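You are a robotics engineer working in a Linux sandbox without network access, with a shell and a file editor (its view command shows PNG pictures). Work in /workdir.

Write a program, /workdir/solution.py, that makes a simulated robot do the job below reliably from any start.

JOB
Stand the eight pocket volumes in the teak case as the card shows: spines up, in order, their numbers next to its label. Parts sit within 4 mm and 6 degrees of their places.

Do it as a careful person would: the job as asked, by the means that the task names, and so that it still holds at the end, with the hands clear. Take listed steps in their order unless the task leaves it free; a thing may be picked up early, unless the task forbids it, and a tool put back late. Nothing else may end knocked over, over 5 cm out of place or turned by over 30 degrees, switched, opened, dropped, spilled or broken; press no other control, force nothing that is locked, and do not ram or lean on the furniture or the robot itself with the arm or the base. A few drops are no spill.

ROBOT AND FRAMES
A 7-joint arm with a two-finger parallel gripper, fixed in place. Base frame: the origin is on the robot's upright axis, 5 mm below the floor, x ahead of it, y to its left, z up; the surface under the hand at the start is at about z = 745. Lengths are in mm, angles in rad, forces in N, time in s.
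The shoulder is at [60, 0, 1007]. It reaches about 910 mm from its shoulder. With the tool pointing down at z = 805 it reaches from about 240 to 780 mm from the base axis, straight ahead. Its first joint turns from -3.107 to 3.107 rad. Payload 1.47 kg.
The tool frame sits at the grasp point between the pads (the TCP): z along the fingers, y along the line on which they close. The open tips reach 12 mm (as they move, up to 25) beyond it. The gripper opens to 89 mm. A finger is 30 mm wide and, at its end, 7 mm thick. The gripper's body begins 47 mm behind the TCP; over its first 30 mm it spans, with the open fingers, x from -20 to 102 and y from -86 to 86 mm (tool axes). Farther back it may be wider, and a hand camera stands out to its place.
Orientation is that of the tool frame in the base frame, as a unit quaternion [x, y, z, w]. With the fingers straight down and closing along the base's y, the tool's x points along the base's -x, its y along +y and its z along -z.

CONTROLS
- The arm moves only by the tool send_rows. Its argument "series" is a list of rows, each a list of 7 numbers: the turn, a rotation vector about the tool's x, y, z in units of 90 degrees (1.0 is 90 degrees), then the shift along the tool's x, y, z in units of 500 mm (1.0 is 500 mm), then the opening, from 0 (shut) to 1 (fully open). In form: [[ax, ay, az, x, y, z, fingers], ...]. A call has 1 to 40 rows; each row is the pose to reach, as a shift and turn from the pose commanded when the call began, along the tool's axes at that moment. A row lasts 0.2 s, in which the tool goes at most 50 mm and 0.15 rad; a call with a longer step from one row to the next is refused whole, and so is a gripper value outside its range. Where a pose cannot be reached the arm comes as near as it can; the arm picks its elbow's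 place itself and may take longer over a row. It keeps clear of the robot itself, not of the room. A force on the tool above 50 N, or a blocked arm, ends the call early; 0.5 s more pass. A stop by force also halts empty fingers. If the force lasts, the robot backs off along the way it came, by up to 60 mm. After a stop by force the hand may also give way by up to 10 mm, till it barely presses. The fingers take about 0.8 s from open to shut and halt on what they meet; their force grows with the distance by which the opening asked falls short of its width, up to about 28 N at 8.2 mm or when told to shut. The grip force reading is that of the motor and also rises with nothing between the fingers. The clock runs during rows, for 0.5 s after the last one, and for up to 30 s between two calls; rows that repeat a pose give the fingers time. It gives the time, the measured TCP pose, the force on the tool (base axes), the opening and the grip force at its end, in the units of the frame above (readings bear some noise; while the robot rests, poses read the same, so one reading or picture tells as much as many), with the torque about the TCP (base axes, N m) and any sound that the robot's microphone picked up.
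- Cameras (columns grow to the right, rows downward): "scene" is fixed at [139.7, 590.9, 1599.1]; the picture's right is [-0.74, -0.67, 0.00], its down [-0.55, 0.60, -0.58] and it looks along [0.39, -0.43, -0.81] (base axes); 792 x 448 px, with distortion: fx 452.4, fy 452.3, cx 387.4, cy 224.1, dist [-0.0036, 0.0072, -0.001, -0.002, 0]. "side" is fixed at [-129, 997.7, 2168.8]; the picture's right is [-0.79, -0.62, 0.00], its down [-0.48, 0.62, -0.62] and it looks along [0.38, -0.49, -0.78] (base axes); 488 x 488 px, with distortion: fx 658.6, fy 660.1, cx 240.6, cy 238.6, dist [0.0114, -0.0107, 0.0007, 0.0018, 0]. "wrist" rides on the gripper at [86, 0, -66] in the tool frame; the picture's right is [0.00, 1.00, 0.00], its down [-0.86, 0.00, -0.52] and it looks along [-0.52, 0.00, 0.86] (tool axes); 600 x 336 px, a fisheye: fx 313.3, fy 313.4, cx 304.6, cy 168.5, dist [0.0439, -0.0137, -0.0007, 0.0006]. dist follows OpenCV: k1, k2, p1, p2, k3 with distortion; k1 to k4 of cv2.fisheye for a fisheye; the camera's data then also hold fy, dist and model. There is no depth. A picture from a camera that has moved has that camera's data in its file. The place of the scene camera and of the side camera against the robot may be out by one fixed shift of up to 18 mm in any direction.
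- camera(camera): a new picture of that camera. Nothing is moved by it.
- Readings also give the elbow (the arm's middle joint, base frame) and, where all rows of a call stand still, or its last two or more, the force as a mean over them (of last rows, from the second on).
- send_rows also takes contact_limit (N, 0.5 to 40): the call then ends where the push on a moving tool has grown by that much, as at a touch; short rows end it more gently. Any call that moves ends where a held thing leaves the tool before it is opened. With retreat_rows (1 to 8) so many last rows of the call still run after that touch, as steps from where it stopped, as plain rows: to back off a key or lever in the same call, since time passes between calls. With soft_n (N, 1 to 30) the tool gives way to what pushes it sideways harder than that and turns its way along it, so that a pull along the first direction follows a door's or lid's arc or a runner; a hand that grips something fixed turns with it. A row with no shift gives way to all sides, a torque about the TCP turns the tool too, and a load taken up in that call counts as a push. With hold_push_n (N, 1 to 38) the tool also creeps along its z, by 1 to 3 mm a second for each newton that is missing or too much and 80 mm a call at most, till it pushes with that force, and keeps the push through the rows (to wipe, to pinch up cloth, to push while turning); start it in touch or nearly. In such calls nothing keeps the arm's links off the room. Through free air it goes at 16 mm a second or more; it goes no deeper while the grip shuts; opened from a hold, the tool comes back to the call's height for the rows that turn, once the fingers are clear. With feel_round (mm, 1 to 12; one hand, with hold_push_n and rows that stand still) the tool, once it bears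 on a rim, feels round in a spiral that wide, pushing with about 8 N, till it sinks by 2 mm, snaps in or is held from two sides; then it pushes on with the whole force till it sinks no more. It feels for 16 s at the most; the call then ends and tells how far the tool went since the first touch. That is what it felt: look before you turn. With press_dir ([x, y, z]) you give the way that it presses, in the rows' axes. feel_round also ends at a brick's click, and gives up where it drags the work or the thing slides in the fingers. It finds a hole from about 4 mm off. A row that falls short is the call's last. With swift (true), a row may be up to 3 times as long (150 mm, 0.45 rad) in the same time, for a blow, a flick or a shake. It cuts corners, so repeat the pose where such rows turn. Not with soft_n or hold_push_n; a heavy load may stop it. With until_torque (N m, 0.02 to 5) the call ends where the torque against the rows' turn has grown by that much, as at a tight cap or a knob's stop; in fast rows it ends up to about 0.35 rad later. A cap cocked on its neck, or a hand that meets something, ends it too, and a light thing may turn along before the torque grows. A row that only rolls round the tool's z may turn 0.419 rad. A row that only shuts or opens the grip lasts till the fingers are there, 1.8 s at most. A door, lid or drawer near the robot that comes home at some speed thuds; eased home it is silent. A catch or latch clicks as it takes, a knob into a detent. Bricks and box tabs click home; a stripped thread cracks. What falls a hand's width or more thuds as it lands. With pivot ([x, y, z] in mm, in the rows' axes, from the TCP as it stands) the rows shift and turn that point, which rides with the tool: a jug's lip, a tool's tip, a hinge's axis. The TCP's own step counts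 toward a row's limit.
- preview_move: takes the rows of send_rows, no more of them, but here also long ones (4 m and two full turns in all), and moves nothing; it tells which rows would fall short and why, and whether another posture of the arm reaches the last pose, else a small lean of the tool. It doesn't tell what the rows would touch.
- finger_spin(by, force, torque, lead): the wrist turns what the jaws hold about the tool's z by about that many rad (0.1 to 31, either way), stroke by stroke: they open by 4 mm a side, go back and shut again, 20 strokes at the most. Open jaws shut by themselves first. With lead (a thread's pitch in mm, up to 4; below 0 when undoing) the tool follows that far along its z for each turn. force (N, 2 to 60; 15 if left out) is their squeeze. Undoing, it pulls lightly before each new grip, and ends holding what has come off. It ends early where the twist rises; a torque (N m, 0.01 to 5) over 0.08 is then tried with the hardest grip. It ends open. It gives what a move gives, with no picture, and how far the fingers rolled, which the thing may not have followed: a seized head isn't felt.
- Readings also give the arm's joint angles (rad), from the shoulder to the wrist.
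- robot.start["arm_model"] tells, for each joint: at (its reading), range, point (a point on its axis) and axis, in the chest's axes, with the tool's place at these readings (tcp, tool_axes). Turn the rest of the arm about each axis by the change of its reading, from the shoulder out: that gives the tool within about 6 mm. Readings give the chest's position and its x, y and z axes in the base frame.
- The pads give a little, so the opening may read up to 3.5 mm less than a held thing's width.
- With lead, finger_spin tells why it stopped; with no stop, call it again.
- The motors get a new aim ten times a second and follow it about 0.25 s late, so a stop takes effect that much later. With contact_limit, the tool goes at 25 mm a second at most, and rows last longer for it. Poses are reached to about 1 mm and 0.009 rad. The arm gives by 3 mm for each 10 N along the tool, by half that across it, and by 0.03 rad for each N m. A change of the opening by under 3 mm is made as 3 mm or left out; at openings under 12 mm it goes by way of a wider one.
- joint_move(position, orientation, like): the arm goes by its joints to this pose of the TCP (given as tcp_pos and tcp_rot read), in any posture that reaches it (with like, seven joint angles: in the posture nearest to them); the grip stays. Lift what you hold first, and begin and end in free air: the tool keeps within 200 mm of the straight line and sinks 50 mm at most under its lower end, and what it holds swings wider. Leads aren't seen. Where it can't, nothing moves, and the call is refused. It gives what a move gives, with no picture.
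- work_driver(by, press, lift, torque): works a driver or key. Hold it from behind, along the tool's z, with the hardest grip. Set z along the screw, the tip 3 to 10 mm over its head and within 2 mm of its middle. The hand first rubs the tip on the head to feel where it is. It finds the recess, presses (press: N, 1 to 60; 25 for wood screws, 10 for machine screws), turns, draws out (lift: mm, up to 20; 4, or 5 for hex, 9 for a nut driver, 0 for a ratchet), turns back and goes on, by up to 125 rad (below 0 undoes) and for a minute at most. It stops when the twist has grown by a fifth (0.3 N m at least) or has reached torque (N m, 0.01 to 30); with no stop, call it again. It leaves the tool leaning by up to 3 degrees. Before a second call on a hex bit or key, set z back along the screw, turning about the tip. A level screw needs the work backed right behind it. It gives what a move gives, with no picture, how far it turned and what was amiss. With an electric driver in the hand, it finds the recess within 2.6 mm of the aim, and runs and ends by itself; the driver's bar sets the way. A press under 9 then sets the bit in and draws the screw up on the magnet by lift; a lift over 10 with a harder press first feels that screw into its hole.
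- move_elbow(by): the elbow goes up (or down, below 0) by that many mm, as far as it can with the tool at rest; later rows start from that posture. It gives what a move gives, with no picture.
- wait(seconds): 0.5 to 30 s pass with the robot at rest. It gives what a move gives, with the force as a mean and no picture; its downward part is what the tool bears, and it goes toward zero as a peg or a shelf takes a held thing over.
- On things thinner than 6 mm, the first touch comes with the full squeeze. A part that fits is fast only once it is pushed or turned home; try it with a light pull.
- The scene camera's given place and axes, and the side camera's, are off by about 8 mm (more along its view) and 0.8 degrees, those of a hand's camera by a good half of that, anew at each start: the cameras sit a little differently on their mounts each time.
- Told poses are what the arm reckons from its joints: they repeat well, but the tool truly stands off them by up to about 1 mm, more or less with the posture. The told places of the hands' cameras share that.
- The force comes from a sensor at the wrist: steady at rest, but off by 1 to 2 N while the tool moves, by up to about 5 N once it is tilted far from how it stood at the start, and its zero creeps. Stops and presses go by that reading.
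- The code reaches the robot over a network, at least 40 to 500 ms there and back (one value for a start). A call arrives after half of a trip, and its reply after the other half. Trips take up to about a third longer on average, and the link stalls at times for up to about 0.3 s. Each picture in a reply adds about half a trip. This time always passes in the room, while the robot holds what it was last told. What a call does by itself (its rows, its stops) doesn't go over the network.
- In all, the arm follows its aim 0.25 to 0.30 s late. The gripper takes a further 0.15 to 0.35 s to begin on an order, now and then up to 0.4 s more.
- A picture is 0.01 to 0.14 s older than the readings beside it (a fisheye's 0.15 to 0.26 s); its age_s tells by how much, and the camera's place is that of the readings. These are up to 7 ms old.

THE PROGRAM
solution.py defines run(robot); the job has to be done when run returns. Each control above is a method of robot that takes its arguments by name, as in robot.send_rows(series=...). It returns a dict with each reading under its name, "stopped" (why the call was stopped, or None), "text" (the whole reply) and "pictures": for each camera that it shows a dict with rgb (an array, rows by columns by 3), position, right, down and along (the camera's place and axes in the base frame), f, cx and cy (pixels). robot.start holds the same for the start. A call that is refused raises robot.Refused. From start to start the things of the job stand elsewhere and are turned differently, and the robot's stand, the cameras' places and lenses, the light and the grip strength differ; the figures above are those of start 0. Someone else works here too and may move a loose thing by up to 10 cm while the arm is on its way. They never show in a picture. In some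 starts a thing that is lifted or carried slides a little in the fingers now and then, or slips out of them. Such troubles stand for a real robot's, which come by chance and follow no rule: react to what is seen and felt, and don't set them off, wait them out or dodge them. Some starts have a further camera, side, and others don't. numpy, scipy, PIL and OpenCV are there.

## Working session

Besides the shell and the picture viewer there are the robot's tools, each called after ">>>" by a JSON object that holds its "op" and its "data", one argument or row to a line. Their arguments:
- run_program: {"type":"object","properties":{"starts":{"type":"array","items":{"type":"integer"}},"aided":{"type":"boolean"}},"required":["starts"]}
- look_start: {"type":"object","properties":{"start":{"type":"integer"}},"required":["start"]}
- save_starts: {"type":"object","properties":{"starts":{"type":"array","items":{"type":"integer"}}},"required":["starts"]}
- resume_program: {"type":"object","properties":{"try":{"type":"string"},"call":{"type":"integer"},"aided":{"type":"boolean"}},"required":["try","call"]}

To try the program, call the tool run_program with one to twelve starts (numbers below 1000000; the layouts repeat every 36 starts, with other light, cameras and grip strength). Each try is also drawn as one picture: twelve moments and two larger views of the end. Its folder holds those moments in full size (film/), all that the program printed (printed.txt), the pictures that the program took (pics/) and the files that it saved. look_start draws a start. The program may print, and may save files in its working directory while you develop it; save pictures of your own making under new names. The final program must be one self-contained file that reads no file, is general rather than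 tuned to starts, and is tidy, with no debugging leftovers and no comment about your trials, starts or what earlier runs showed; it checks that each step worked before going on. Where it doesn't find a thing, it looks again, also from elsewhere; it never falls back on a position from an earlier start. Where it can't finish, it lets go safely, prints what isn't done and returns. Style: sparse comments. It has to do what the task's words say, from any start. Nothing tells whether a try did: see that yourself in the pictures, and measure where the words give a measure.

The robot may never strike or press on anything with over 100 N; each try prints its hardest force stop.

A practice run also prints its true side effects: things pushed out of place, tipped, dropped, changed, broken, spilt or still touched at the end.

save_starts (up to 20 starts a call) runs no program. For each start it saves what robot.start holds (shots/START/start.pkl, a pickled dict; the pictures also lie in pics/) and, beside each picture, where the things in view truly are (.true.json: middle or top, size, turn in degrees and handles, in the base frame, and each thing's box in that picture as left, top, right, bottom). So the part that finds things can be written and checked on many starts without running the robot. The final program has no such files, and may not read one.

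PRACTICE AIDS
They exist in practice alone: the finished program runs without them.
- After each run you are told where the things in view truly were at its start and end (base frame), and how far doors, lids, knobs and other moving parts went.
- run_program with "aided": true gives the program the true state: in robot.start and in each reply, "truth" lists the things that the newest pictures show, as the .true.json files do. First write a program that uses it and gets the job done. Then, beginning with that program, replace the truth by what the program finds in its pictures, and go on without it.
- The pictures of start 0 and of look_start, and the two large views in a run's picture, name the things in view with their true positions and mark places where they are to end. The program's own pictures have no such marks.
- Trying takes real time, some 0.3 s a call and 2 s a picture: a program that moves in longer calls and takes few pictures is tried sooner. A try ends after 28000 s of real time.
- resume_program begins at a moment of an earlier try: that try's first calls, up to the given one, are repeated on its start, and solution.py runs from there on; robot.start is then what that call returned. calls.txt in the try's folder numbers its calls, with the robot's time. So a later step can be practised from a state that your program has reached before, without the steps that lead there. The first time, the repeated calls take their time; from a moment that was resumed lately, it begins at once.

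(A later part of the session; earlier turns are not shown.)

```bash
cd /workdir && cat src/d_job.py
```

```text
DEPTH = 22.0
LEAN, DIP = 0.18, 0.09
TIP_LEAN, TIP_BITE = 0.16, 4.0
AT_RIM, IN_RIM = RIM - FLOOR + 8, RIM - FLOOR - 5
OVER_ROW = HEIGHT + 24
STAND_ROOM = np.array([76, 65, 19])


def grip_pose(n, flip, lean, depth=DEPTH):
    """The tool in the frame of volume n."""
    return shift(z=-depth) @ turn(z=flip * np.pi / 2) @ turn(x=np.pi) @ turn(y=lean) @ shift(z=-tip_reach(THICK[n]))


def rolled(T, angle, pivot):
    return T @ pose(pivot, (0, angle, 0)) @ pose(-np.array(pivot))


def fingertip(T):
    """The tool pointing down onto T, with the edge of its shut fingers that is far from the camera."""
    return T @ turn(x=np.pi) @ shift(15, 0, -tip_reach(0))


def count_inside(points, boxes):
    return sum(np.sum(np.all(np.abs(apply(inv(T), points)) < half, axis=-1)) for T, half in boxes)


class Scene:
    """Where the case and the volumes were last seen, and the looks that find them."""

    def __init__(self, arm, start):
        self.arm, self.chain = arm, arm.chain
        eye, along = (np.array(start["pictures"]["scene"][key]) for key in ("position", "along"))
        self.bearing = self.chain.bearing(eye + along * (TABLE_GUESS + RIM - eye[2]) / along[2])
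        self.table = TABLE_GUESS
        self.case = None
        self.books, self.homes, self.row = {}, {}, {}
        self.lost_at = None
        self.views, self.records = [], []

    def boxes(self):
        return [book_box(n, T, 0.5) for n, T in self.books.items()]

    def spot(self, swing, radius):
        point = apply(pose(self.chain.shoulder, (0, 0, np.clip(self.bearing + swing, -1.95, 1.95))), (radius, 0, 0))
        return np.r_[point[:2], self.table + HEIGHT]

    def same_way_round(self, T):
        return T @ turn(z=np.pi * (self.case is not None and T[:3, 0] @ self.case[:3, 0] < 0))

    def on_table(self, T):
        return pose((*T[:2, 3], self.table + RIM), (0, 0, heading(T)))

    def in_the_case(self, T):
        return np.all(np.abs((inv(self.case) @ T)[:2, 3]) < INNER + WALL)

    def note_books(self, view):
        spines = find_spines(view, self.table + HEIGHT + STAND_FLOOR - 3)
        records = [(view, n, T, seen) for n, (T, seen) in spines.items() if T[2, 2] > 0.98 and n not in self.row]
        self.books.update({n: T for _, n, T, _ in records})
        dbg('seen', [r[1] for r in records])
        return records

    def take_in(self, view, errors=(0,)):
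        """Notes all that the picture shows, and keeps it for the calibration."""
        self.views.append(view)
        self.records += self.note_books(view)
        if len(self.books) > 2:
            self.table = np.median([T[2, 3] for T in self.books.values()]) - HEIGHT - STAND_FLOOR
        for error in errors:
            found = find_case(view, self.table + RIM + error, self.boxes(), True)
            dbg('   and', error, found and (found[0][:3, 3].round(), len(found[1])))
            if found and len(found[1]) >= 40:
                T, quality, sightings = track_case(view, self.same_way_round(found[0]), 10, self.boxes(), (2.5, 1.5))
                if quality > 0.8:
                    self.case = T
                    self.records.append((view, "case", T, sightings))
                    return

    def sweep(self):
        for swing, radius in ((-0.5, 540), (0.5, 580), (0, 520), (0.6, 740), (0.9, 560), (-0.85, 480), (0, 380),
                              (0.25, 700), (-0.3, 700), (0.7, 380), (-0.6, 380), (1.2, 600), (-1.2, 560)):
            yield self.arm.look_at(self.spot(swing, radius), 380)

    def survey(self):
        arm = self.arm
        arm.rise(max(0, self.table + 330 - arm.pose[2, 3]), step=45)
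        self.views, self.records = [], []
        lying = []
        for view in self.sweep():
            self.take_in(view)
            lying = max(lying, find_covers(view, self.table + 22), key=len)
            if len({record[1] for record in self.records}) + len(lying) > len(THICK) and self.case is not None:
                break
        self.lost_at = lying[0][:3, 3] if lying else None
        if self.case is None:
            raise Trouble("the case is not to be seen")
        for swing, slant in ((-1.6, 0.3), (0, -0.25), (1.6, 0.3), (0, 0.45)):
            self.take_in(arm.look_at(self.case[:3, 3], 300, swing, slant), (0, -10, 10))
        if sum(record[1] == "case" for record in self.records) < 3:
            raise Trouble("the case is not seen clearly")
        self.recalibrate()
        self.find_label()
        self.homes = {n: levelled(T) for n, T in self.books.items()}
        dbg('case', as_six(self.case).round(3))

    def recalibrate(self):
        calibration, error = calibrate(self.records)
        dbg('cal', calibration.round(4), round(error, 2))
        if error > 2.0:
            raise Trouble("the pictures disagree")
        self.arm.calibration = calibration
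        for view in self.views:
            view.correct(calibration)
        heights = []
        for view, name, T, sightings in self.records:
            if name == "case":
                self.case = self.same_way_round(levelled(fit(view, sightings, T, (20, 20, 20, 0.001, 0.001, 0.2))))
                heights.append(self.case[2, 3])
            elif name in self.books:
                self.books[name] = fit(view, sightings, levelled(T), LOOSE)
        self.table = np.median(heights) - RIM
        dbg('table', np.round(heights, 1) - RIM)

    def find_label(self):
        def evidence():
            recent = [view for view in self.views if track_case(view, self.case, 1, self.boxes(), (2.5,))[1] > 0.6]
            return sum(label_evidence(view, self.case, self.boxes()) for view in recent)

        near = np.sign(apply(inv(self.case), self.chain.shoulder)[1])
        for side, slant in ((near, 0.55), (-near, 0.55), (near, 0.7), (-near, 0.7)):
            if abs(evidence()) > 0.6:
                break
            wall = apply(self.case, (0, side * (INNER[1] + WALL), 0))
            swing = np.angle(np.exp(1j * (heading(self.case) + side * np.pi / 2 - self.chain.bearing(wall))))
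            self.take_in(self.arm.look_at(wall, 400, np.clip(swing, -2.6, 2.6), slant))
        dbg('label', evidence())
        if abs(evidence()) < 0.3:
            raise Trouble("the label is not to be seen")
        if evidence() < 0:
            self.case = self.case @ turn(z=np.pi)

    def seek(self, n, near):
        """Looks for volume n where it was last known, then all over the table; gives its fore-edge if it lies flat."""
        self.books.pop(n, None)
        close = () if near is None else (self.arm.look_at(np.r_[near[:2], self.table + HEIGHT], 300, swing, slant)
                                         for swing, slant in ((0, 0), (1.2, 0.35)))
        for view in itertools.chain(close, self.sweep()):
            self.note_books(view)
            if n in self.books:
                return None
            for guess in find_covers(view, self.table + THICK[n]):
                middle = apply(guess, (-HEIGHT / 2, 0, 0))
                for edge in find_covers(self.arm.look_at(middle, 270, 0, 0.03), middle[2]):
                    if norm(apply(edge, (-HEIGHT / 2, 0, 0)) - middle) < 30:
                        return edge
        raise Hopeless(f"volume {n} is not to be found")

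    def obstacles(self):
        stands = [(T @ shift(z=STAND_ROOM[2] - HEIGHT - STAND_FLOOR), STAND_ROOM) for T in self.homes.values()]
        return self.boxes() + stands + [(self.case @ shift(z=-RIM), np.r_[INNER + WALL, FLOOR + HEIGHT])]

    def case_near(self, view, guess):
        """The case's pose if the picture shows it within a few millimetres of the guess, else None."""
        T = track_row(view, guess, self.row, self.boxes()) if self.row else None
        boxes = self.boxes() + [book_box(n, guess @ place, 1.0) for n, place in self.row.items()]
        for search in (2.5, 6):
            rim, quality, sightings = track_case(view, guess if T is None else T, 0.7, boxes, (search, 2, 1.5))
            dbg('  case', T is not None and as_six(inv(guess) @ T)[[0, 1, 2, 5]].round(3), round(quality, 2), len(sightings), as_six(inv(guess) @ rim)[[0, 1, 2, 5]].round(3))
            if quality > 0.75 and len(sightings) >= (20 if T is None else 28):
                return rim
            if T is not None:
                return T
        return None

    def follow_case(self, view):
        """Measures the case anew, also if it was moved; False if the picture doesn't show it."""
        def guesses():
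            yield self.case
            for n, (T, _) in find_spines(view, self.table + FLOOR + HEIGHT).items():
                if n in self.row:
                    yield T @ inv(self.row[n])
            found = find_case(view, self.table + RIM, self.boxes(), False)
            if found:
                yield self.same_way_round(found[0])

        for guess in guesses():
            if norm(guess[:2, 3] - self.case[:2, 3]) < 150:
                T = self.case_near(view, self.on_table(guess))
                if T is not None:
                    self.case = self.on_table(T)
                    return True
        return False

    def regain_case(self):
        """Looks for the case from further off, with the tool upright so that a volume may stay in the fingers."""
        for swing, aside in itertools.product((0, -1.3, 1.3), (-150, 150)):
            above = self.arm.view_pose(self.case[:3, 3], 400, swing, 0.45)
            self.arm.travel(self.arm.in_reach(above @ shift(y=aside)))
            if self.follow_case(self.arm.look()):
                dbg('regain', as_six(self.case).round(2))
                return
        raise Trouble("the case is not to be found")


class Job:
    """Fills the case from its far end, each volume pressing the row together before it is let go."""

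    def __init__(self, robot):
        self.arm = Arm(robot)
        self.chain = self.arm.chain
        self.scene = Scene(self.arm, robot.start)
        self.order, self.far = [], 1
        self.fallen, self.tries = [], 0
        self.hand_bias = self.taken_from = None

    def slot(self, n):
        before = self.order[:self.order.index(n)]
        return self.far * (INNER[0] - sum(THICK[k] for k in before) - THICK[n] / 2)

    def in_case(self, x, lift=0.0, y=0.0):
        return self.scene.case @ shift(x, y, FLOOR + HEIGHT - RIM + lift)

    def offset(self, n):
        """How volume n stands off its place."""
        return as_six(inv(self.in_case(self.slot(n))) @ self.scene.case @ self.scene.row[n])

    def stance(self, n, x, lift, y=0.0, dip=0.0):
        """Volume n with its lowest corner at this lift: one end dipped, and leaning unless it is the last."""
        corner = np.array([-self.far * THICK[n] / 2, -np.sign(dip) * LENGTH / 2, -HEIGHT])
        lean = -self.far * LEAN * (n != self.order[-1])
        return self.in_case(x, lift, y) @ pose(corner, (0, lean, 0)) @ turn(x=dip) @ pose(-corner)

    def furthest(self, n, x, grip, lift=AT_RIM):
        """x, or the nearest place short of it that the arm reaches with volume n."""
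        while self.chain.slack(self.stance(n, x, lift) @ grip) < 5 and self.far * x > -INNER[0] - WALL:
            x -= self.far
        return x

    def choose_grip(self, n, book):
        """The grip, and the angle by which a distant volume has to be tipped towards the robot."""
        toward = np.sign(apply(inv(book), self.chain.shoulder)[0])
        options = []
        for flip, lean in itertools.product((-1, 1), np.radians(np.arange(-15, 26, 5))):
            grip = grip_pose(n, flip, lean)
            entry = self.furthest(n, self.slot(n) - self.far * 8, grip)
            over_case = self.stance(n, entry, AT_RIM) @ grip
            short = abs(self.slot(n) - self.far * 8 - entry) + 99 * (self.chain.slack(over_case) < 5)
            for roll in np.radians(np.arange(0, 33, 2)):
                tool = rolled(book, toward * roll, (0, 0, -DEPTH)) @ grip
                if self.chain.slack(shift(z=DEPTH) @ tool) > 5:
                    ends = [self.chain.posture(self.arm.in_reach(T)) for T in (tool, over_case)]
                    if all(q is not None for q in ends):
                        twist = max(abs(q[6]) + abs(q[2]) for q in ends)
                        options.append((abs(lean) + 1.5 * roll + 0.01 * short + 0.01 * twist, flip, lean, toward * roll))
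                    break
        if not options:
            raise Hopeless(f"volume {n} is out of reach")
        _, flip, lean, roll = min(options)
        dbg('grip', flip, round(np.degrees(lean)), round(np.degrees(roll)))
        return grip_pose(n, flip, lean), roll

    def way_to_room(self, edge):
        """The shortest slide of a lying volume that leaves room for the hand beyond its fore-edge."""
        boxes = self.scene.obstacles()
        body = apply(edge, grid(np.linspace(-HEIGHT, 0, 9), centred(11, LENGTH / 10)) - 8 * UP)
        nearest = min(450, self.chain.radius(edge[:3, 3]))
        for slide in sorted(grid(centred(61, 5), centred(31, 10)).reshape(-1, 3) @ edge[:3, :3].T, key=norm):
            there, spare = pose(slide) @ edge, 4 * slide.any()
            hand = [grid(np.linspace(0, far + spare, 20), centred(7, (wide + spare) / 3)) + up * UP
                    for far, wide, up in ((60, 15, -8), (32, LENGTH / 2, -8), (152, 42, 60))]
            if (self.chain.radius(there[:3, 3]) >= nearest and not count_inside(apply(there, hand), boxes)
                    and self.chain.slack(fingertip(there @ turn(y=TIP_LEAN))) > 5 + spare
                    and all(count_inside(body + part * slide, boxes) <= count_inside(body, boxes) for part in (0.5, 1))):
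                return slide
        raise Hopeless("there is no room to stand a fallen volume up")

    def come_over(self, tool):
        """Brings the shut fingers to just above this pose; gives the pose corrected for the arm's drift."""
        arm = self.arm
        arm.travel(arm.in_reach(shift(z=150) @ tool))
        arm.fingers(0)
        path = [arm.in_reach(shift(z=z) @ tool, spare=1) for z in (110, 70, 30, 7)]
        if not arm.move(*path, step=5, contact_limit=6):
            raise Trouble("the hand met something over a fallen volume")
        return arm.drift() @ tool

    def touch_cover(self, tool):
        if self.arm.move(shift(z=4) @ tool, shift(z=-12) @ tool, step=2, contact_limit=3):
            raise Trouble("the fingers missed a fallen volume")

    def drag(self, edge, slide):
        arm, middle = self.arm, apply(edge, (-HEIGHT / 2, 0, 0))
        further = max((0 * slide, slide), key=lambda part: self.chain.radius(middle + part))
        camera = grid(np.arange(0, 150, 10), centred(5, 25)) + 60 * UP
        tips = [pose(middle, (0, 0, self.chain.bearing(middle) + swing)) for swing in (0, -0.8, 0.8, -1.6, 1.6, -2.6, 2.6)]
        tip = min(tips, key=lambda T: count_inside([apply(T, camera), apply(T, camera) + slide], self.scene.obstacles()))
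        tool = pose(-further) @ arm.in_reach(pose(further) @ fingertip(tip), middle + further, 10)
        self.touch_cover(self.come_over(tool))
< truncated lines 300-340 >
...            self.drag(edge, slide)
            else:
                self.tip_up(n, edge)
            self.clear_off()
        raise Hopeless(f"volume {n} does not stand up")

    def approach(self, n):
        """Hovers over volume n and measures it: its pose, the grip, the tipping angle and the arm's drift."""
        arm, scene = self.arm, self.scene
        if n not in scene.books:
            self.locate(n, scene.lost_at)
        for _ in range(4):
            was = levelled(scene.books[n])
            grip, roll = self.choose_grip(n, was)
            arm.travel(arm.in_reach(shift(z=DEPTH + 48) @ rolled(was, roll, (0, 0, -DEPTH)) @ grip @ shift(x=8)))
            arm.fingers(THICK[n] + 18 + 50 * abs(roll), 0)
            view = arm.look()
            book, quality, _ = track_spine(view, n, was, LOOSE)
            dbg('pick', n, round(quality, 2), read_number(view, book), as_six(inv(was) @ book).round(3), round(book[2, 3] - scene.table, 1))
            if quality < 0.8 or read_number(view, book) not in (n, None):
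                self.locate(n, was[:3, 3])
                continue
            scene.books[n] = book
            if norm(book[:3, 3] - was[:3, 3]) < 6:
                pitch = np.arcsin(book[2, 1])
                return levelled(book) @ turn(x=pitch * (abs(pitch) > 0.025)), grip, roll, arm.drift()
        raise Trouble(f"volume {n} is not seen clearly")

    def measure_held(self, view):
        """The held volume's pose in the tool's frame, and its sightings."""
        arm, spread = self.arm, (2, 10, 10, 0.15, 0.003, 0.03)
        for sink, pitch in itertools.product((0, 9), (0, 0.15, -0.15, 0.3, -0.3)):
            guess = view.tool @ arm.hand @ shift(z=-sink) @ turn(x=pitch)
            T, quality, sightings = track_spine(view, arm.held, guess, spread, [], (7, 4, 2, 1.5))
            dbg('  held', round(quality, 2), len(sightings), as_six(inv(view.tool @ arm.hand) @ T).round(3))
            if quality > 0.72 and len(sightings) >= 12:
                return inv(view.tool) @ T, sightings
        raise Trouble(f"volume {arm.held} is not seen in the fingers")

    def pick(self, n):
        arm, scene = self.arm, self.scene
        book, grip, roll, drift = self.approach(n)
        astride = drift @ rolled(book, roll, (0, 0, -DEPTH)) @ grip
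        if not (arm.move(arm.in_reach(shift(z=DEPTH + 14) @ astride, spare=1), step=12, contact_limit=8)
                and arm.move(astride, step=4, contact_limit=6)):
            raise Trouble(f"the fingers met something at volume {n}")
        if roll:
            edge = (np.sign(roll) * THICK[n] / 2, 0, -HEIGHT)
            tipped = drift @ rolled(book, roll, edge) @ grip
            arm.fingers(THICK[n] + 5 + DEPTH * abs(roll), 0)
            arm.move(tipped, step=3, contact_limit=10)
        arm.fingers(0, 2)
        arm.held, arm.hand, self.taken_from = n, inv(grip), book
        self.hand_bias, self.tries = np.zeros(6), 0
        del scene.books[n]
        if not arm.gripping():
            raise Trouble(f"volume {n} is not in the fingers")
        view = arm.look()
        hand, sightings = self.measure_held(view)
        if not roll and all(record[1] != "held" for record in scene.records):
            scene.records.append((view, "held", arm.hand, sightings))
            scene.views.append(view)
            scene.recalibrate()
            hand = self.measure_held(view)[0]
        if not roll and book[2, 1] == 0:
            self.hand_bias[3] = np.clip((view.tool @ hand)[2, 1], -0.01, 0.01)
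        self.lift(scene.table + FLOOR + HEIGHT + OVER_ROW - book[2, 3] + 25 * abs(roll))

    def lift(self, height):
        arm = self.arm
        foot = apply(arm.pose @ arm.hand, (0, 0, -HEIGHT))
        path = [arm.in_reach(shift(z=z) @ arm.pose, foot + z * UP, 3) for z in np.linspace(0, height, 7)[1:]]
        if not (arm.move(*path, step=8) and arm.gripping()):
            raise Trouble(f"volume {arm.held} did not come up")

    def hover(self, x):
        """Carries the held volume over the case and measures both; gives the arm's drift."""
        arm, scene = self.arm, self.scene
        for _ in range(4):
            over = self.stance(arm.held, x, OVER_ROW + 4)
            tool = over @ inv(arm.hand)
            arm.travel(arm.in_reach(pose(35 * unit(tool[:3, 0] * (1, 1, 0))) @ tool, apply(over, (0, 0, -HEIGHT))))
            if not arm.gripping():
                raise Trouble(f"volume {arm.held} slipped out")
            view = arm.look()
            slid = as_six(inv(arm.hand) @ self.measure_held(view)[0]) - self.hand_bias
            arm.hand = arm.hand @ nudge(slid * (1, 1, 1, 1, 0, 0.5))
            if not scene.follow_case(view):
                scene.regain_case()
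            elif norm(as_six(inv(over) @ self.stance(arm.held, x, OVER_ROW + 4)) * (1, 1, 1, 0, 0, 100)) < 6:
                return arm.drift()
        raise Trouble("the case is not seen clearly")

    def place(self):
        """Takes the held volume in by one corner first, presses the row together with it and sets it down.

        It leans away from the row to leave room for a finger, and rocks upright when let go.
        """
        arm, scene, far = self.arm, self.scene, self.far
        n = arm.held
        slot, last = self.slot(n), n == self.order[-1]
        behind = max([0.0] + [-far * self.offset(k)[0] for k in scene.row])
        entry = self.furthest(n, slot - far * (behind + 7), inv(arm.hand))
        drift = self.hover(entry)
        grip = inv(arm.hand)

        def tool(*where):
            return drift @ self.stance(n, *where) @ grip

        ends = [end for end in (-1, 1) if self.chain.slack(tool(entry, AT_RIM, 0, end * DIP)) > 3] or [0]
        end = ends[self.tries % len(ends)]
        self.tries += 1
        path = [arm.in_reach(tool(entry, z), apply(self.stance(n, entry, z), (0, 0, -HEIGHT)), 3)
                for z in np.linspace(OVER_ROW, AT_RIM, 4)]
        if not (arm.move(path[0], step=15) and arm.move(*path[1:], step=5, contact_limit=6)):
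            raise Trouble(f"volume {n} met something over the case")
        if INNER[0] + far * entry < THICK[n] / 2 + 14:
            arm.move(tool(slot + far * min(self.tries, 3), AT_RIM), step=3, hold=1, contact_limit=14)
            entry = slot - far * (1.4 - 0.7 * min(self.tries, 3) if last else 6)
        bottom = tool(entry, 1.5)
        if last:
            tips = apply(grip, [(x, 0, tip_reach(THICK[n])) for x in (-15, 15)])
            bottom = tool(slot - far * 1.5, 3 - CROWN - tips[:, 2].min())
        path = [tool(entry, AT_RIM, 3 * end, end * DIP), tool(entry, IN_RIM, 3 * end, end * DIP),
                tool(entry, IN_RIM, -1.5 * end, end * DIP), tool(entry, IN_RIM - 2, -1.5 * end), tool(entry, IN_RIM - 14)]
        if not arm.move(*path, bottom, step=4, contact_limit=9 if last else 6):
            short = arm.pose[2, 3] - bottom[2, 3]
            dbg('  short', round(short, 1))
            if short > 12 or not arm.gripping():
                raise Trouble(f"volume {n} caught on the way in")
            drift = shift(z=short + 1.5) @ drift
        rest = slot - far * 1.5
        if not last:
            rest = self.furthest(n, slot + far * (2 if behind < 1.2 else 4.5), grip, 2)
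            arm.move(tool(entry, 1.5), tool(rest, 1.5), step=3, hold=2, contact_limit=14)
            rest += (arm.measured() - tool(rest, 1.5))[:3, 3] @ scene.case[:3, 0] - far * 0.7
            arm.move(tool(rest, 0), step=3)
        if not arm.gripping():
            raise Trouble(f"volume {n} slipped out")
        arm.fingers(THICK[n] + 4, 2)
        arm.held = None
        self.expect(n, rest - slot)
        arm.move(arm.in_reach(pose(25 * UP + 6 * far * (not last) * scene.case[:3, 0]) @ arm.pose, spare=1), step=3)
        self.inspect()

    def expect(self, new, short):
        """Notes where the new volume and those that it pushed along should stand now."""
        scene = self.scene
        pushed = [n for n in scene.row if self.far * (short - self.offset(n)[0]) > 1.5]
        for n in pushed + [new]:
            scene.row.pop(n, None)
            scene.books[n] = self.in_case(self.slot(n) + short)

    def inspect(self):
        """Backs off and looks into the case; the row is then those volumes that stand there in order."""
        arm, scene = self.arm, self.scene
        height = max(0, scene.table + FLOOR + HEIGHT + 98 - arm.pose[2, 3])
        arm.move(arm.in_reach(shift(z=height) @ arm.pose @ shift(x=35)), opening=FULL_OPEN, hold=2)
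        places = {n: inv(scene.case) @ T for n, T in scene.books.items() if scene.in_the_case(T)} | scene.row
        seen = {}
        for swing in (None, -1.2, 1.2):
            view = arm.look() if swing is None else arm.look_at(scene.case[:3, 3], 300, swing, 0.3)
            if scene.follow_case(view):
                for n, place in places.items():
                    T, quality, _ = track_spine(view, n, levelled(scene.case @ place), LOOSE)
                    if quality > 0.75:
                        seen[n] = inv(scene.case) @ T
                if len(seen) < len(places) or swing:
                    spines = find_spines(view, scene.table + FLOOR + HEIGHT)
                    seen = {n: inv(scene.case) @ T for n, (T, _) in spines.items() if scene.in_the_case(T)} | seen
                if set(places) <= set(seen):
                    break
            dbg('  poor', set(places) - set(seen))
        scene.books = {n: T for n, T in scene.books.items() if n not in places}
        scene.books.update({n: scene.case @ place for n, place in seen.items()})
        standing = [n for n, T in seen.items() if T[0, 0] > 0.98 and T[2, 3] > FLOOR + HEIGHT - RIM - 8
                    and abs(T[0, 3]) + THICK[n] / 2 < INNER[0] + 4]
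        scene.row = {n: seen[n] for n in itertools.takewhile(standing.__contains__, self.order)}
        scene.books = {n: T for n, T in scene.books.items() if n not in scene.row}
        self.fallen = [n for n in places if n not in standing]
        dbg('  row', [self.offset(n)[0].round(1).item() for n in scene.row], [self.offset(n).round(3) for n in scene.row][-1:], 'z', [self.offset(n)[2].round(1).item() for n in scene.row])

    def proud(self):
        """The volumes that are not down on the case's floor."""
        return [n for n in self.scene.row if self.offset(n)[2] + abs(self.offset(n)[3]) * LENGTH / 3 > 3.5]

    def poke(self, n, start, end, limit):
        """Pushes volume n with the shut fingers, their tips going from start to end."""
        arm = self.arm
        grip = max((grip_pose(n, flip, 0, CROWN) for flip in (-1, 1)), key=lambda T: (start @ T)[:3, 0] @ arm.pose[:3, 0])
        clear = shift(z=self.scene.table + FLOOR + HEIGHT + 45 - min(start[2, 3], end[2, 3]))
        dbg('press', n)
        arm.travel(arm.in_reach(clear @ start @ grip))
        arm.fingers(0)
        if arm.move(arm.in_reach(start @ grip, start[:3, 3]), step=5, contact_limit=6):
            arm.move(arm.in_reach(end @ grip, end[:3, 3]), step=5, contact_limit=limit)
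        back = pose(3 * unit((start - end)[:3, 3])) @ arm.pose
        arm.move(back, arm.in_reach(clear @ back), step=10)
        self.inspect()

    def press_down(self, n):
        offset = self.offset(n)
        top = self.in_case(self.slot(n) + offset[0], 0, np.clip(offset[3] * 1000, -45, 45))
        self.poke(n, shift(z=offset[2] + 12) @ top, shift(z=-2) @ top, 20)

    def push_upright(self, n):
        """Sweeps the finger tips over the rim, to raise a volume that leans on the case's near end."""
        level = RIM - FLOOR - HEIGHT + CROWN + 3
        self.scene.books[n] = self.in_case(self.slot(n))
        self.poke(n, self.in_case(-self.far * (INNER[0] + 28), level),
                  self.in_case(self.slot(n) - self.far * (THICK[n] / 2 + 7), level), 10)
        self.fallen = []

    def step(self):
        """Does the next thing; False once the job is done."""
        if not self.order:
            self.scene.survey()
            self.far = 1 if apply(inv(self.scene.case), self.chain.shoulder)[0] < 0 else -1
            self.order = sorted(THICK)[::self.far]
        elif self.arm.held:
            self.place()
        elif self.proud():
            self.press_down(self.proud()[0])
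        elif len(self.scene.row) < len(self.order):
            n = self.order[len(self.scene.row)]
            if n in self.fallen:
                self.push_upright(n)
            else:
                self.pick(n)
        else:
            return False
        return True

    def clear_off(self):
        """Rises until the fingers, or what they hold, are above all the volumes."""
        arm = self.arm
        lowest = apply(arm.pose @ arm.hand, (0, 0, -HEIGHT)) if arm.held else apply(arm.pose, (0, 0, 50))
        heights = np.linspace(0, max(0, self.scene.table + FLOOR + OVER_ROW - lowest[2]), 5)[1:]
        arm.move(*(arm.in_reach(shift(z=z) @ arm.pose, lowest + z * UP, 3) for z in heights), step=10)

    def recover(self):
        arm, scene = self.arm, self.scene
        lost = None if arm.gripping() else arm.held
        if lost:
            scene.lost_at, arm.held = arm.pose[:3, 3], None
            if arm.width > 5:
                arm.fingers(arm.width + 8)
        self.clear_off()
        if lost and scene.in_the_case(arm.pose):
            scene.books[lost] = self.in_case((inv(scene.case) @ arm.pose)[0, 3])
            self.inspect()

    def work(self):
        troubles, upset = 0, False
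        for _ in range(70):
            try:
                if upset:
                    self.recover()
                upset = False
                if not self.step():
                    return
            except (Trouble, self.arm.robot.Refused) as trouble:
                print("Retrying:", trouble)
                troubles, upset = troubles + (1 if self.order else 4), True
                if troubles > 11:
                    break
        raise Hopeless("too many steps failed")

    def withdraw(self):
        """Sets a volume that is still held back where it was taken, and lifts the hand clear."""
        arm = self.arm
        if arm.gripping():
            self.clear_off()
            foot = apply(self.taken_from, (0, 0, -HEIGHT))
            path = [arm.in_reach(shift(z=z) @ self.taken_from @ inv(arm.hand), foot + z * UP, 3)
                    for z in np.linspace(OVER_ROW + FLOOR, 0, 6)]
            arm.travel(path[0])
            arm.move(*path[1:], step=5, contact_limit=8)
            arm.fingers(arm.width + 10, 2)
        arm.held = None
        self.clear_off()
        arm.rise(40)


def run(robot):
    job = Job(robot)
    for stage in (job.work, job.withdraw):
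        try:
            stage()
        except (Hopeless, Trouble, robot.Refused) as reason:
            print("Giving up:", reason)
    missing = [n for n in sorted(THICK) if n not in job.scene.row or n in job.proud()]
    print(f"Not done: volumes {missing} are not in place." if missing else "All eight volumes stand in the case.")
```

>>> {"op": "run_program", "data": {
  "starts": [42,43,44,45,46,48,49,50,51,52,53,155]
}}

```text
start 42: the program ran to its end; ended at 445 s after 169 calls; force stops 0; side effects: none; picture: runs/036_start42/film.png
truly, at the start (base frame, mm): teak book case middle [330.0, 566.0, 785.0], turned 140.0 degrees; pocket volume middle [-7.0, 574.0, 796.0], turned 149.0 degrees; pocket volume middle [110.0, 717.0, 806.0], turned 131.0 degrees; pocket volume middle [145.0, 676.0, 806.0], turned -49.0 degrees; pocket volume middle [180.0, 635.0, 806.0], turned -49.0 degrees; pocket volume middle [381.0, 377.0, 806.0], turned -31.0 degrees; pocket volume middle [428.0, 349.0, 806.0], turned 149.0 degrees; pocket volume middle [474.0, 322.0, 806.0], turned -31.0 degrees; pocket volume middle [521.0, 294.0, 806.0], turned -31.0 degrees
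truly, at the end (base frame, mm): teak book case middle [330.0, 566.0, 785.0], turned 141.0 degrees; pocket volume middle [303.0, 587.0, 808.0], turned 141.0 degrees; pocket volume middle [372.0, 531.0, 808.0], turned 141.0 degrees; pocket volume middle [269.0, 617.0, 808.0], turned 141.0 degrees; pocket volume middle [354.0, 546.0, 808.0], turned 141.0 degrees; pocket volume middle [337.0, 559.0, 808.0], turned 141.0 degrees; pocket volume middle [285.0, 602.0, 808.0], turned 141.0 degrees; pocket volume middle [389.0, 516.0, 808.0], turned 141.0 degrees; pocket volume middle [322.0, 573.0, 808.0], turned 141.0 degrees; picture card middle [534.0, 683.0, 877.0], turned -38.0 degrees; sorting stand middle [451.0, 335.0, 764.0], turned -31.0 degrees; sorting stand middle [128.0, 696.0, 764.0], turned -49.0 degrees
All eight volumes stand in the case.

start 43: the program ran to its end; ended at 370 s after 168 calls; force stops 0; side effects: none; picture: runs/036_start43/film.png
truly, at the start (base frame, mm): teak book case middle [243.0, 422.0, 781.0], turned -136.0 degrees; pocket volume middle [18.0, 749.0, 793.0], turned -180.0 degrees; pocket volume middle [177.0, 690.0, 803.0], turned 129.0 degrees; pocket volume middle [210.0, 648.0, 803.0], turned -51.0 degrees; pocket volume middle [244.0, 606.0, 803.0], turned -51.0 degrees; pocket volume middle [463.0, 395.0, 803.0], turned -40.0 degrees; pocket volume middle [504.0, 360.0, 803.0], turned 140.0 degrees; pocket volume middle [545.0, 326.0, 803.0], turned -40.0 degrees; pocket volume middle [587.0, 291.0, 803.0], turned -40.0 degrees; sorting stand middle [525.0, 343.0, 760.0], turned -40.0 degrees
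truly, at the end (base frame, mm): teak book case middle [244.0, 422.0, 781.0], turned -136.0 degrees; pocket volume middle [221.0, 400.0, 805.0], turned -136.0 degrees; pocket volume middle [285.0, 463.0, 805.0], turned -136.0 degrees; pocket volume middle [186.0, 369.0, 805.0], turned -136.0 degrees; pocket volume middle [269.0, 447.0, 805.0], turned -136.0 degrees; pocket volume middle [253.0, 432.0, 805.0], turned -136.0 degrees; pocket volume middle [205.0, 384.0, 805.0], turned -136.0 degrees; pocket volume middle [301.0, 478.0, 805.0], turned -136.0 degrees; pocket volume middle [238.0, 417.0, 805.0], turned -136.0 degrees; sorting stand middle [525.0, 343.0, 760.0], turned -40.0 degrees; sorting stand middle [194.0, 669.0, 760.0], turned -51.0 degrees
All eight volumes stand in the case.

start 44: the program ran to its end; ended at 390 s after 171 calls; force stops 0; side effects: none; picture: runs/036_start44/film.png
truly, at the start (base frame, mm): teak book case middle [336.0, 622.0, 782.0], turned 48.0 degrees; pocket volume middle [-5.0, 709.0, 803.0], turned -28.0 degrees; pocket volume middle [43.0, 684.0, 803.0], turned 152.0 degrees; pocket volume middle [90.0, 658.0, 803.0], turned -28.0 degrees; pocket volume middle [138.0, 633.0, 803.0], turned -28.0 degrees; pocket volume middle [343.0, 417.0, 803.0], turned -44.0 degrees; pocket volume middle [382.0, 380.0, 803.0], turned 136.0 degrees; pocket volume middle [421.0, 342.0, 803.0], turned -44.0 degrees; pocket volume middle [460.0, 305.0, 803.0], turned -44.0 degrees; sorting stand middle [401.0, 361.0, 761.0], turned -44.0 degrees; new cover middle [702.0, 194.0, 748.0], turned -45.0 degrees
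truly, at the end (base frame, mm): teak book case middle [336.0, 622.0, 782.0], turned 48.0 degrees; pocket volume middle [359.0, 648.0, 805.0], turned 48.0 degrees; pocket volume middle [299.0, 581.0, 805.0], turned 48.0 degrees; pocket volume middle [389.0, 681.0, 805.0], turned 48.0 degrees; pocket volume middle [315.0, 598.0, 805.0], turned 48.0 degrees; pocket volume middle [330.0, 614.0, 805.0], turned 48.0 degrees; pocket volume middle [375.0, 664.0, 805.0], turned 48.0 degrees; pocket volume middle [283.0, 565.0, 805.0], turned 48.0 degrees; pocket volume middle [342.0, 630.0, 805.0], turned 48.0 degrees; sorting stand middle [67.0, 671.0, 761.0], turned -28.0 degrees; sorting stand middle [401.0, 361.0, 761.0], turned -44.0 degrees; picture card middle [447.0, 890.0, 874.0], turned -41.0 degrees
All eight volumes stand in the case.

start 45: the program ran to its end; ended at 426 s after 186 calls; force stops 0; side effects: none; picture: runs/036_start45/film.png
truly, at the start (base frame, mm): teak book case middle [450.0, 289.0, 787.0], turned -88.0 degrees; pocket volume middle [353.0, 653.0, 799.0], turned -98.0 degrees; pocket volume middle [336.0, 533.0, 809.0], turned 104.0 degrees; pocket volume middle [349.0, 481.0, 809.0], turned -76.0 degrees; pocket volume middle [362.0, 428.0, 809.0], turned -76.0 degrees; pocket volume middle [360.0, 68.0, 809.0], turned -42.0 degrees; pocket volume middle [401.0, 32.0, 809.0], turned 138.0 degrees; pocket volume middle [441.0, -4.0, 809.0], turned -42.0 degrees; pocket volume middle [481.0, -39.0, 809.0], turned -42.0 degrees; sorting stand middle [421.0, 14.0, 766.0], turned -42.0 degrees; picture card middle [701.0, 355.0, 880.0], turned -79.0 degrees
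truly, at the end (base frame, mm): teak book case middle [450.0, 289.0, 787.0], turned -88.0 degrees; pocket volume middle [452.0, 258.0, 811.0], turned -88.0 degrees; pocket volume middle [448.0, 347.0, 811.0], turned -88.0 degrees; pocket volume middle [454.0, 212.0, 811.0], turned -88.0 degrees; pocket volume middle [449.0, 324.0, 811.0], turned -88.0 degrees; pocket volume middle [449.0, 302.0, 811.0], turned -88.0 degrees; pocket volume middle [452.0, 235.0, 811.0], turned -88.0 degrees; pocket volume middle [446.0, 369.0, 811.0], turned -88.0 degrees; pocket volume middle [450.0, 282.0, 811.0], turned -88.0 degrees; picture card middle [701.0, 355.0, 880.0], turned -79.0 degrees; sorting stand middle [421.0, 14.0, 766.0], turned -42.0 degrees; sorting stand middle [342.0, 507.0, 766.0], turned -76.0 degrees
All eight volumes stand in the case.

start 46: the program ran to its end; ended at 456 s after 180 calls; force stops 0; side effects: none; picture: runs/036_start46/film.png
truly, at the start (base frame, mm): teak book case middle [391.0, 438.0, 779.0], turned 123.0 degrees; pocket volume middle [79.0, 597.0, 801.0], turned -54.0 degrees; pocket volume middle [111.0, 553.0, 801.0], turned 126.0 degrees; pocket volume middle [142.0, 509.0, 801.0], turned -54.0 degrees; pocket volume middle [174.0, 465.0, 801.0], turned -54.0 degrees; pocket volume middle [435.0, 219.0, 801.0], turned -91.0 degrees; pocket volume middle [435.0, 165.0, 801.0], turned 89.0 degrees; pocket volume middle [434.0, 111.0, 801.0], turned -91.0 degrees; pocket volume middle [434.0, 57.0, 801.0], turned -91.0 degrees; sorting stand middle [435.0, 138.0, 758.0], turned -91.0 degrees; picture card middle [660.0, 494.0, 872.0], turned -71.0 degrees
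truly, at the end (base frame, mm): teak book case middle [391.0, 438.0, 779.0], turned 123.0 degrees; pocket volume middle [372.0, 467.0, 803.0], turned 123.0 degrees; pocket volume middle [422.0, 392.0, 803.0], turned 123.0 degrees; pocket volume middle [347.0, 504.0, 803.0], turned 123.0 degrees; pocket volume middle [408.0, 411.0, 803.0], turned 123.0 degrees; pocket volume middle [397.0, 430.0, 803.0], turned 123.0 degrees; pocket volume middle [359.0, 486.0, 803.0], turned 123.0 degrees; pocket volume middle [434.0, 371.0, 803.0], turned 123.0 degrees; pocket volume middle [386.0, 447.0, 803.0], turned 123.0 degrees; picture card middle [660.0, 494.0, 872.0], turned -71.0 degrees; sorting stand middle [435.0, 138.0, 758.0], turned -91.0 degrees; sorting stand middle [126.0, 531.0, 758.0], turned -54.0 degrees
All eight volumes stand in the case.

start 48: the program ran to its end; ended at 384 s after 166 calls; force stops 0; side effects: none; picture: runs/036_start48/film.png
truly, at the start (base frame, mm): teak book case middle [356.0, 568.0, 778.0], turned 42.0 degrees; pocket volume middle [76.0, 722.0, 800.0], turned -51.0 degrees; pocket volume middle [110.0, 680.0, 800.0], turned 129.0 degrees; pocket volume middle [143.0, 638.0, 800.0], turned -51.0 degrees; pocket volume middle [177.0, 595.0, 800.0], turned -51.0 degrees; pocket volume middle [456.0, 365.0, 800.0], turned -63.0 degrees; pocket volume middle [481.0, 317.0, 800.0], turned 117.0 degrees; pocket volume middle [505.0, 269.0, 800.0], turned -63.0 degrees; pocket volume middle [529.0, 220.0, 800.0], turned -63.0 degrees; sorting stand middle [493.0, 293.0, 757.0], turned -63.0 degrees
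truly, at the end (base frame, mm): teak book case middle [356.0, 568.0, 778.0], turned 42.0 degrees; pocket volume middle [382.0, 590.0, 802.0], turned 42.0 degrees; pocket volume middle [315.0, 531.0, 802.0], turned 42.0 degrees; pocket volume middle [415.0, 622.0, 802.0], turned 42.0 degrees; pocket volume middle [332.0, 547.0, 802.0], turned 42.0 degrees; pocket volume middle [349.0, 561.0, 802.0], turned 42.0 degrees; pocket volume middle [399.0, 606.0, 802.0], turned 42.0 degrees; pocket volume middle [297.0, 515.0, 802.0], turned 42.0 degrees; pocket volume middle [363.0, 576.0, 802.0], turned 42.0 degrees; sorting stand middle [127.0, 659.0, 757.0], turned -51.0 degrees; picture card middle [483.0, 811.0, 871.0], turned -44.0 degrees; sorting stand middle [493.0, 293.0, 757.0], turned -63.0 degrees
All eight volumes stand in the case.

start 49: the program ran to its end; ended at 418 s after 192 calls; force stops 0; side effects: none; picture: runs/036_start49/film.png
truly, at the start (base frame, mm): teak book case middle [383.0, 429.0, 780.0], turned 49.0 degrees; pocket volume middle [82.0, 693.0, 791.0], turned 2.0 degrees; pocket volume middle [218.0, 645.0, 802.0], turned 155.0 degrees; pocket volume middle [267.0, 622.0, 801.0], turned -25.0 degrees; pocket volume middle [316.0, 600.0, 801.0], turned -25.0 degrees; pocket volume middle [579.0, 369.0, 802.0], turned -75.0 degrees; pocket volume middle [594.0, 317.0, 802.0], turned 105.0 degrees; pocket volume middle [608.0, 265.0, 801.0], turned -75.0 degrees; pocket volume middle [622.0, 213.0, 801.0], turned -75.0 degrees; sorting stand middle [601.0, 291.0, 759.0], turned -75.0 degrees
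truly, at the end (base frame, mm): teak book case middle [383.0, 429.0, 780.0], turned 49.0 degrees; pocket volume middle [406.0, 455.0, 803.0], turned 49.0 degrees; pocket volume middle [347.0, 388.0, 804.0], turned 49.0 degrees; pocket volume middle [436.0, 489.0, 803.0], turned 49.0 degrees; pocket volume middle [361.0, 406.0, 803.0], turned 49.0 degrees; pocket volume middle [377.0, 421.0, 804.0], turned 49.0 degrees; pocket volume middle [420.0, 473.0, 804.0], turned 49.0 degrees; pocket volume middle [332.0, 370.0, 803.0], turned 49.0 degrees; pocket volume middle [391.0, 437.0, 804.0], turned 49.0 degrees; sorting stand middle [242.0, 633.0, 759.0], turned -25.0 degrees; sorting stand middle [601.0, 291.0, 759.0], turned -75.0 degrees
Retrying: volume 3 did not come up
Retrying: volume 8 did not come up
All eight volumes stand in the case.

start 50: the program ran to its end; ended at 415 s after 176 calls; force stops 0; side effects: none; picture: runs/036_start50/film.png
truly, at the start (base frame, mm): teak book case middle [437.0, 307.0, 774.0], turned -66.0 degrees; pocket volume middle [258.0, 653.0, 786.0], turned -18.0 degrees; pocket volume middle [364.0, 579.0, 796.0], turned 115.0 degrees; pocket volume middle [387.0, 530.0, 796.0], turned -65.0 degrees; pocket volume middle [410.0, 481.0, 796.0], turned -65.0 degrees; pocket volume middle [575.0, 146.0, 796.0], turned -93.0 degrees; pocket volume middle [572.0, 92.0, 796.0], turned 87.0 degrees; pocket volume middle [569.0, 38.0, 796.0], turned -93.0 degrees; pocket volume middle [566.0, -16.0, 796.0], turned -93.0 degrees; sorting stand middle [376.0, 554.0, 753.0], turned -65.0 degrees
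truly, at the end (base frame, mm): teak book case middle [437.0, 308.0, 774.0], turned -66.0 degrees; pocket volume middle [450.0, 279.0, 798.0], turned -66.0 degrees; pocket volume middle [414.0, 361.0, 798.0], turned -66.0 degrees; pocket volume middle [470.0, 237.0, 798.0], turned -67.0 degrees; pocket volume middle [423.0, 340.0, 798.0], turned -66.0 degrees; pocket volume middle [432.0, 320.0, 798.0], turned -66.0 degrees; pocket volume middle [460.0, 258.0, 798.0], turned -66.0 degrees; pocket volume middle [405.0, 381.0, 798.0], turned -66.0 degrees; pocket volume middle [440.0, 301.0, 798.0], turned -66.0 degrees; picture card middle [738.0, 338.0, 867.0], turned -75.0 degrees; sorting stand middle [571.0, 65.0, 753.0], turned -93.0 degrees; sorting stand middle [376.0, 554.0, 753.0], turned -65.0 degrees
All eight volumes stand in the case.

start 51: the program ran to its end; ended at 382 s after 174 calls; force stops 0; side effects: none; picture: runs/036_start51/film.png
truly, at the start (base frame, mm): teak book case middle [386.0, 417.0, 784.0], turned 0.0 degrees; pocket volume middle [164.0, 682.0, 806.0], turned -60.0 degrees; pocket volume middle [191.0, 635.0, 806.0], turned 120.0 degrees; pocket volume middle [218.0, 588.0, 806.0], turned -60.0 degrees; pocket volume middle [245.0, 541.0, 806.0], turned -60.0 degrees; pocket volume middle [427.0, 207.0, 806.0], turned -44.0 degrees; pocket volume middle [466.0, 169.0, 806.0], turned 136.0 degrees; pocket volume middle [504.0, 132.0, 806.0], turned -44.0 degrees; pocket volume middle [543.0, 94.0, 806.0], turned -44.0 degrees; sorting stand middle [205.0, 611.0, 763.0], turned -60.0 degrees
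truly, at the end (base frame, mm): teak book case middle [387.0, 417.0, 784.0], turned 0.0 degrees; pocket volume middle [421.0, 417.0, 808.0], turned 0.0 degrees; pocket volume middle [332.0, 418.0, 808.0], turned 0.0 degrees; pocket volume middle [466.0, 418.0, 808.0], turned 0.0 degrees; pocket volume middle [355.0, 418.0, 808.0], turned 0.0 degrees; pocket volume middle [377.0, 417.0, 808.0], turned 0.0 degrees; pocket volume middle [444.0, 418.0, 808.0], turned 0.0 degrees; pocket volume middle [307.0, 418.0, 808.0], turned 0.0 degrees; pocket volume middle [397.0, 418.0, 808.0], turned 0.0 degrees; sorting stand middle [205.0, 611.0, 763.0], turned -60.0 degrees; picture card middle [580.0, 610.0, 877.0], turned -49.0 degrees; sorting stand middle [485.0, 150.0, 763.0], turned -44.0 degrees
All eight volumes stand in the case.

start 52: the program ran to its end; ended at 342 s after 135 calls; force stops 0; side effects: none; picture: runs/036_start52/film.png
truly, at the start (base frame, mm): teak book case middle [332.0, 330.0, 775.0], turned 33.0 degrees; pocket volume middle [270.0, 753.0, 786.0], turned -104.0 degrees; pocket volume middle [255.0, 604.0, 797.0], turned 119.0 degrees; pocket volume middle [282.0, 557.0, 796.0], turned -61.0 degrees; pocket volume middle [308.0, 510.0, 796.0], turned -61.0 degrees; pocket volume middle [461.0, 215.0, 797.0], turned -25.0 degrees; pocket volume middle [510.0, 192.0, 797.0], turned 155.0 degrees; pocket volume middle [560.0, 170.0, 796.0], turned -25.0 degrees; pocket volume middle [609.0, 147.0, 796.0], turned -25.0 degrees; sorting stand middle [535.0, 181.0, 754.0], turned -25.0 degrees
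truly, at the end (base frame, mm): teak book case middle [332.0, 330.0, 775.0], turned 33.0 degrees; pocket volume middle [356.0, 347.0, 798.0], turned 33.0 degrees; pocket volume middle [255.0, 604.0, 797.0], turned 119.0 degrees; pocket volume middle [398.0, 374.0, 798.0], turned 33.0 degrees; pocket volume middle [308.0, 510.0, 796.0], turned -61.0 degrees; pocket volume middle [461.0, 215.0, 797.0], turned -23.0 degrees; pocket volume middle [380.0, 362.0, 799.0], turned 33.0 degrees; pocket volume middle [563.0, 168.0, 797.0], turned -25.0 degrees; pocket volume middle [547.0, 290.0, 797.0], turned -28.0 degrees
Retrying: stopped on the way (the held thing left the tool; the commanded pose is now the measured one)
Giving up: volume 4 is not to be found
Not done: volumes [4, 5, 6, 7, 8] are not in place.

start 53: the program ran to its end; ended at 393 s after 172 calls; force stops 0; side effects: none; picture: runs/036_start53/film.png
truly, at the start (base frame, mm): teak book case middle [337.0, 435.0, 788.0], turned -51.0 degrees; pocket volume middle [178.0, 782.0, 800.0], turned -82.0 degrees; pocket volume middle [175.0, 649.0, 810.0], turned 138.0 degrees; pocket volume middle [215.0, 613.0, 810.0], turned -42.0 degrees; pocket volume middle [255.0, 577.0, 810.0], turned -42.0 degrees; pocket volume middle [501.0, 345.0, 810.0], turned -80.0 degrees; pocket volume middle [511.0, 292.0, 810.0], turned 100.0 degrees; pocket volume middle [521.0, 239.0, 810.0], turned -80.0 degrees; pocket volume middle [531.0, 186.0, 810.0], turned -80.0 degrees; sorting stand middle [516.0, 266.0, 767.0], turned -80.0 degrees
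truly, at the end (base frame, mm): teak book case middle [337.0, 435.0, 788.0], turned -51.0 degrees; pocket volume middle [357.0, 410.0, 812.0], turned -51.0 degrees; pocket volume middle [300.0, 480.0, 812.0], turned -51.0 degrees; pocket volume middle [385.0, 373.0, 812.0], turned -52.0 degrees; pocket volume middle [315.0, 463.0, 812.0], turned -51.0 degrees; pocket volume middle [329.0, 445.0, 812.0], turned -51.0 degrees; pocket volume middle [370.0, 392.0, 812.0], turned -51.0 degrees; pocket volume middle [287.0, 498.0, 812.0], turned -51.0 degrees; pocket volume middle [341.0, 428.0, 812.0], turned -51.0 degrees; sorting stand middle [516.0, 266.0, 767.0], turned -80.0 degrees; picture card middle [538.0, 665.0, 881.0], turned -47.0 degrees; sorting stand middle [195.0, 631.0, 767.0], turned -42.0 degrees
All eight volumes stand in the case.

start 155: the program ran to its end; ended at 497 s after 215 calls; force stops 0; side effects: none; picture: runs/036_start155/film.png
truly, at the start (base frame, mm): teak book case middle [313.0, 411.0, 781.0], turned 63.0 degrees; pocket volume middle [30.0, 749.0, 754.0], turned 143.0 degrees; pocket volume middle [135.0, 618.0, 802.0], turned 128.0 degrees; pocket volume middle [168.0, 575.0, 802.0], turned -52.0 degrees; pocket volume middle [201.0, 532.0, 802.0], turned -52.0 degrees; pocket volume middle [486.0, 295.0, 802.0], turned -60.0 degrees; pocket volume middle [513.0, 248.0, 802.0], turned 120.0 degrees; pocket volume middle [540.0, 202.0, 802.0], turned -60.0 degrees; pocket volume middle [566.0, 155.0, 802.0], turned -60.0 degrees
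truly, at the end (base frame, mm): teak book case middle [313.0, 411.0, 781.0], turned 63.0 degrees; pocket volume middle [330.0, 441.0, 804.0], turned 63.0 degrees; pocket volume middle [288.0, 362.0, 804.0], turned 63.0 degrees; pocket volume middle [350.0, 481.0, 804.0], turned 63.0 degrees; pocket volume middle [299.0, 382.0, 804.0], turned 63.0 degrees; pocket volume middle [309.0, 402.0, 804.0], turned 63.0 degrees; pocket volume middle [340.0, 462.0, 804.0], turned 63.0 degrees; pocket volume middle [278.0, 340.0, 804.0], turned 62.0 degrees; pocket volume middle [319.0, 420.0, 804.0], turned 63.0 degrees; sorting stand middle [152.0, 596.0, 760.0], turned -52.0 degrees; sorting stand middle [526.0, 225.0, 760.0], turned -60.0 degrees; picture card middle [480.0, 701.0, 873.0], turned -43.0 degrees
All eight volumes stand in the case.
```

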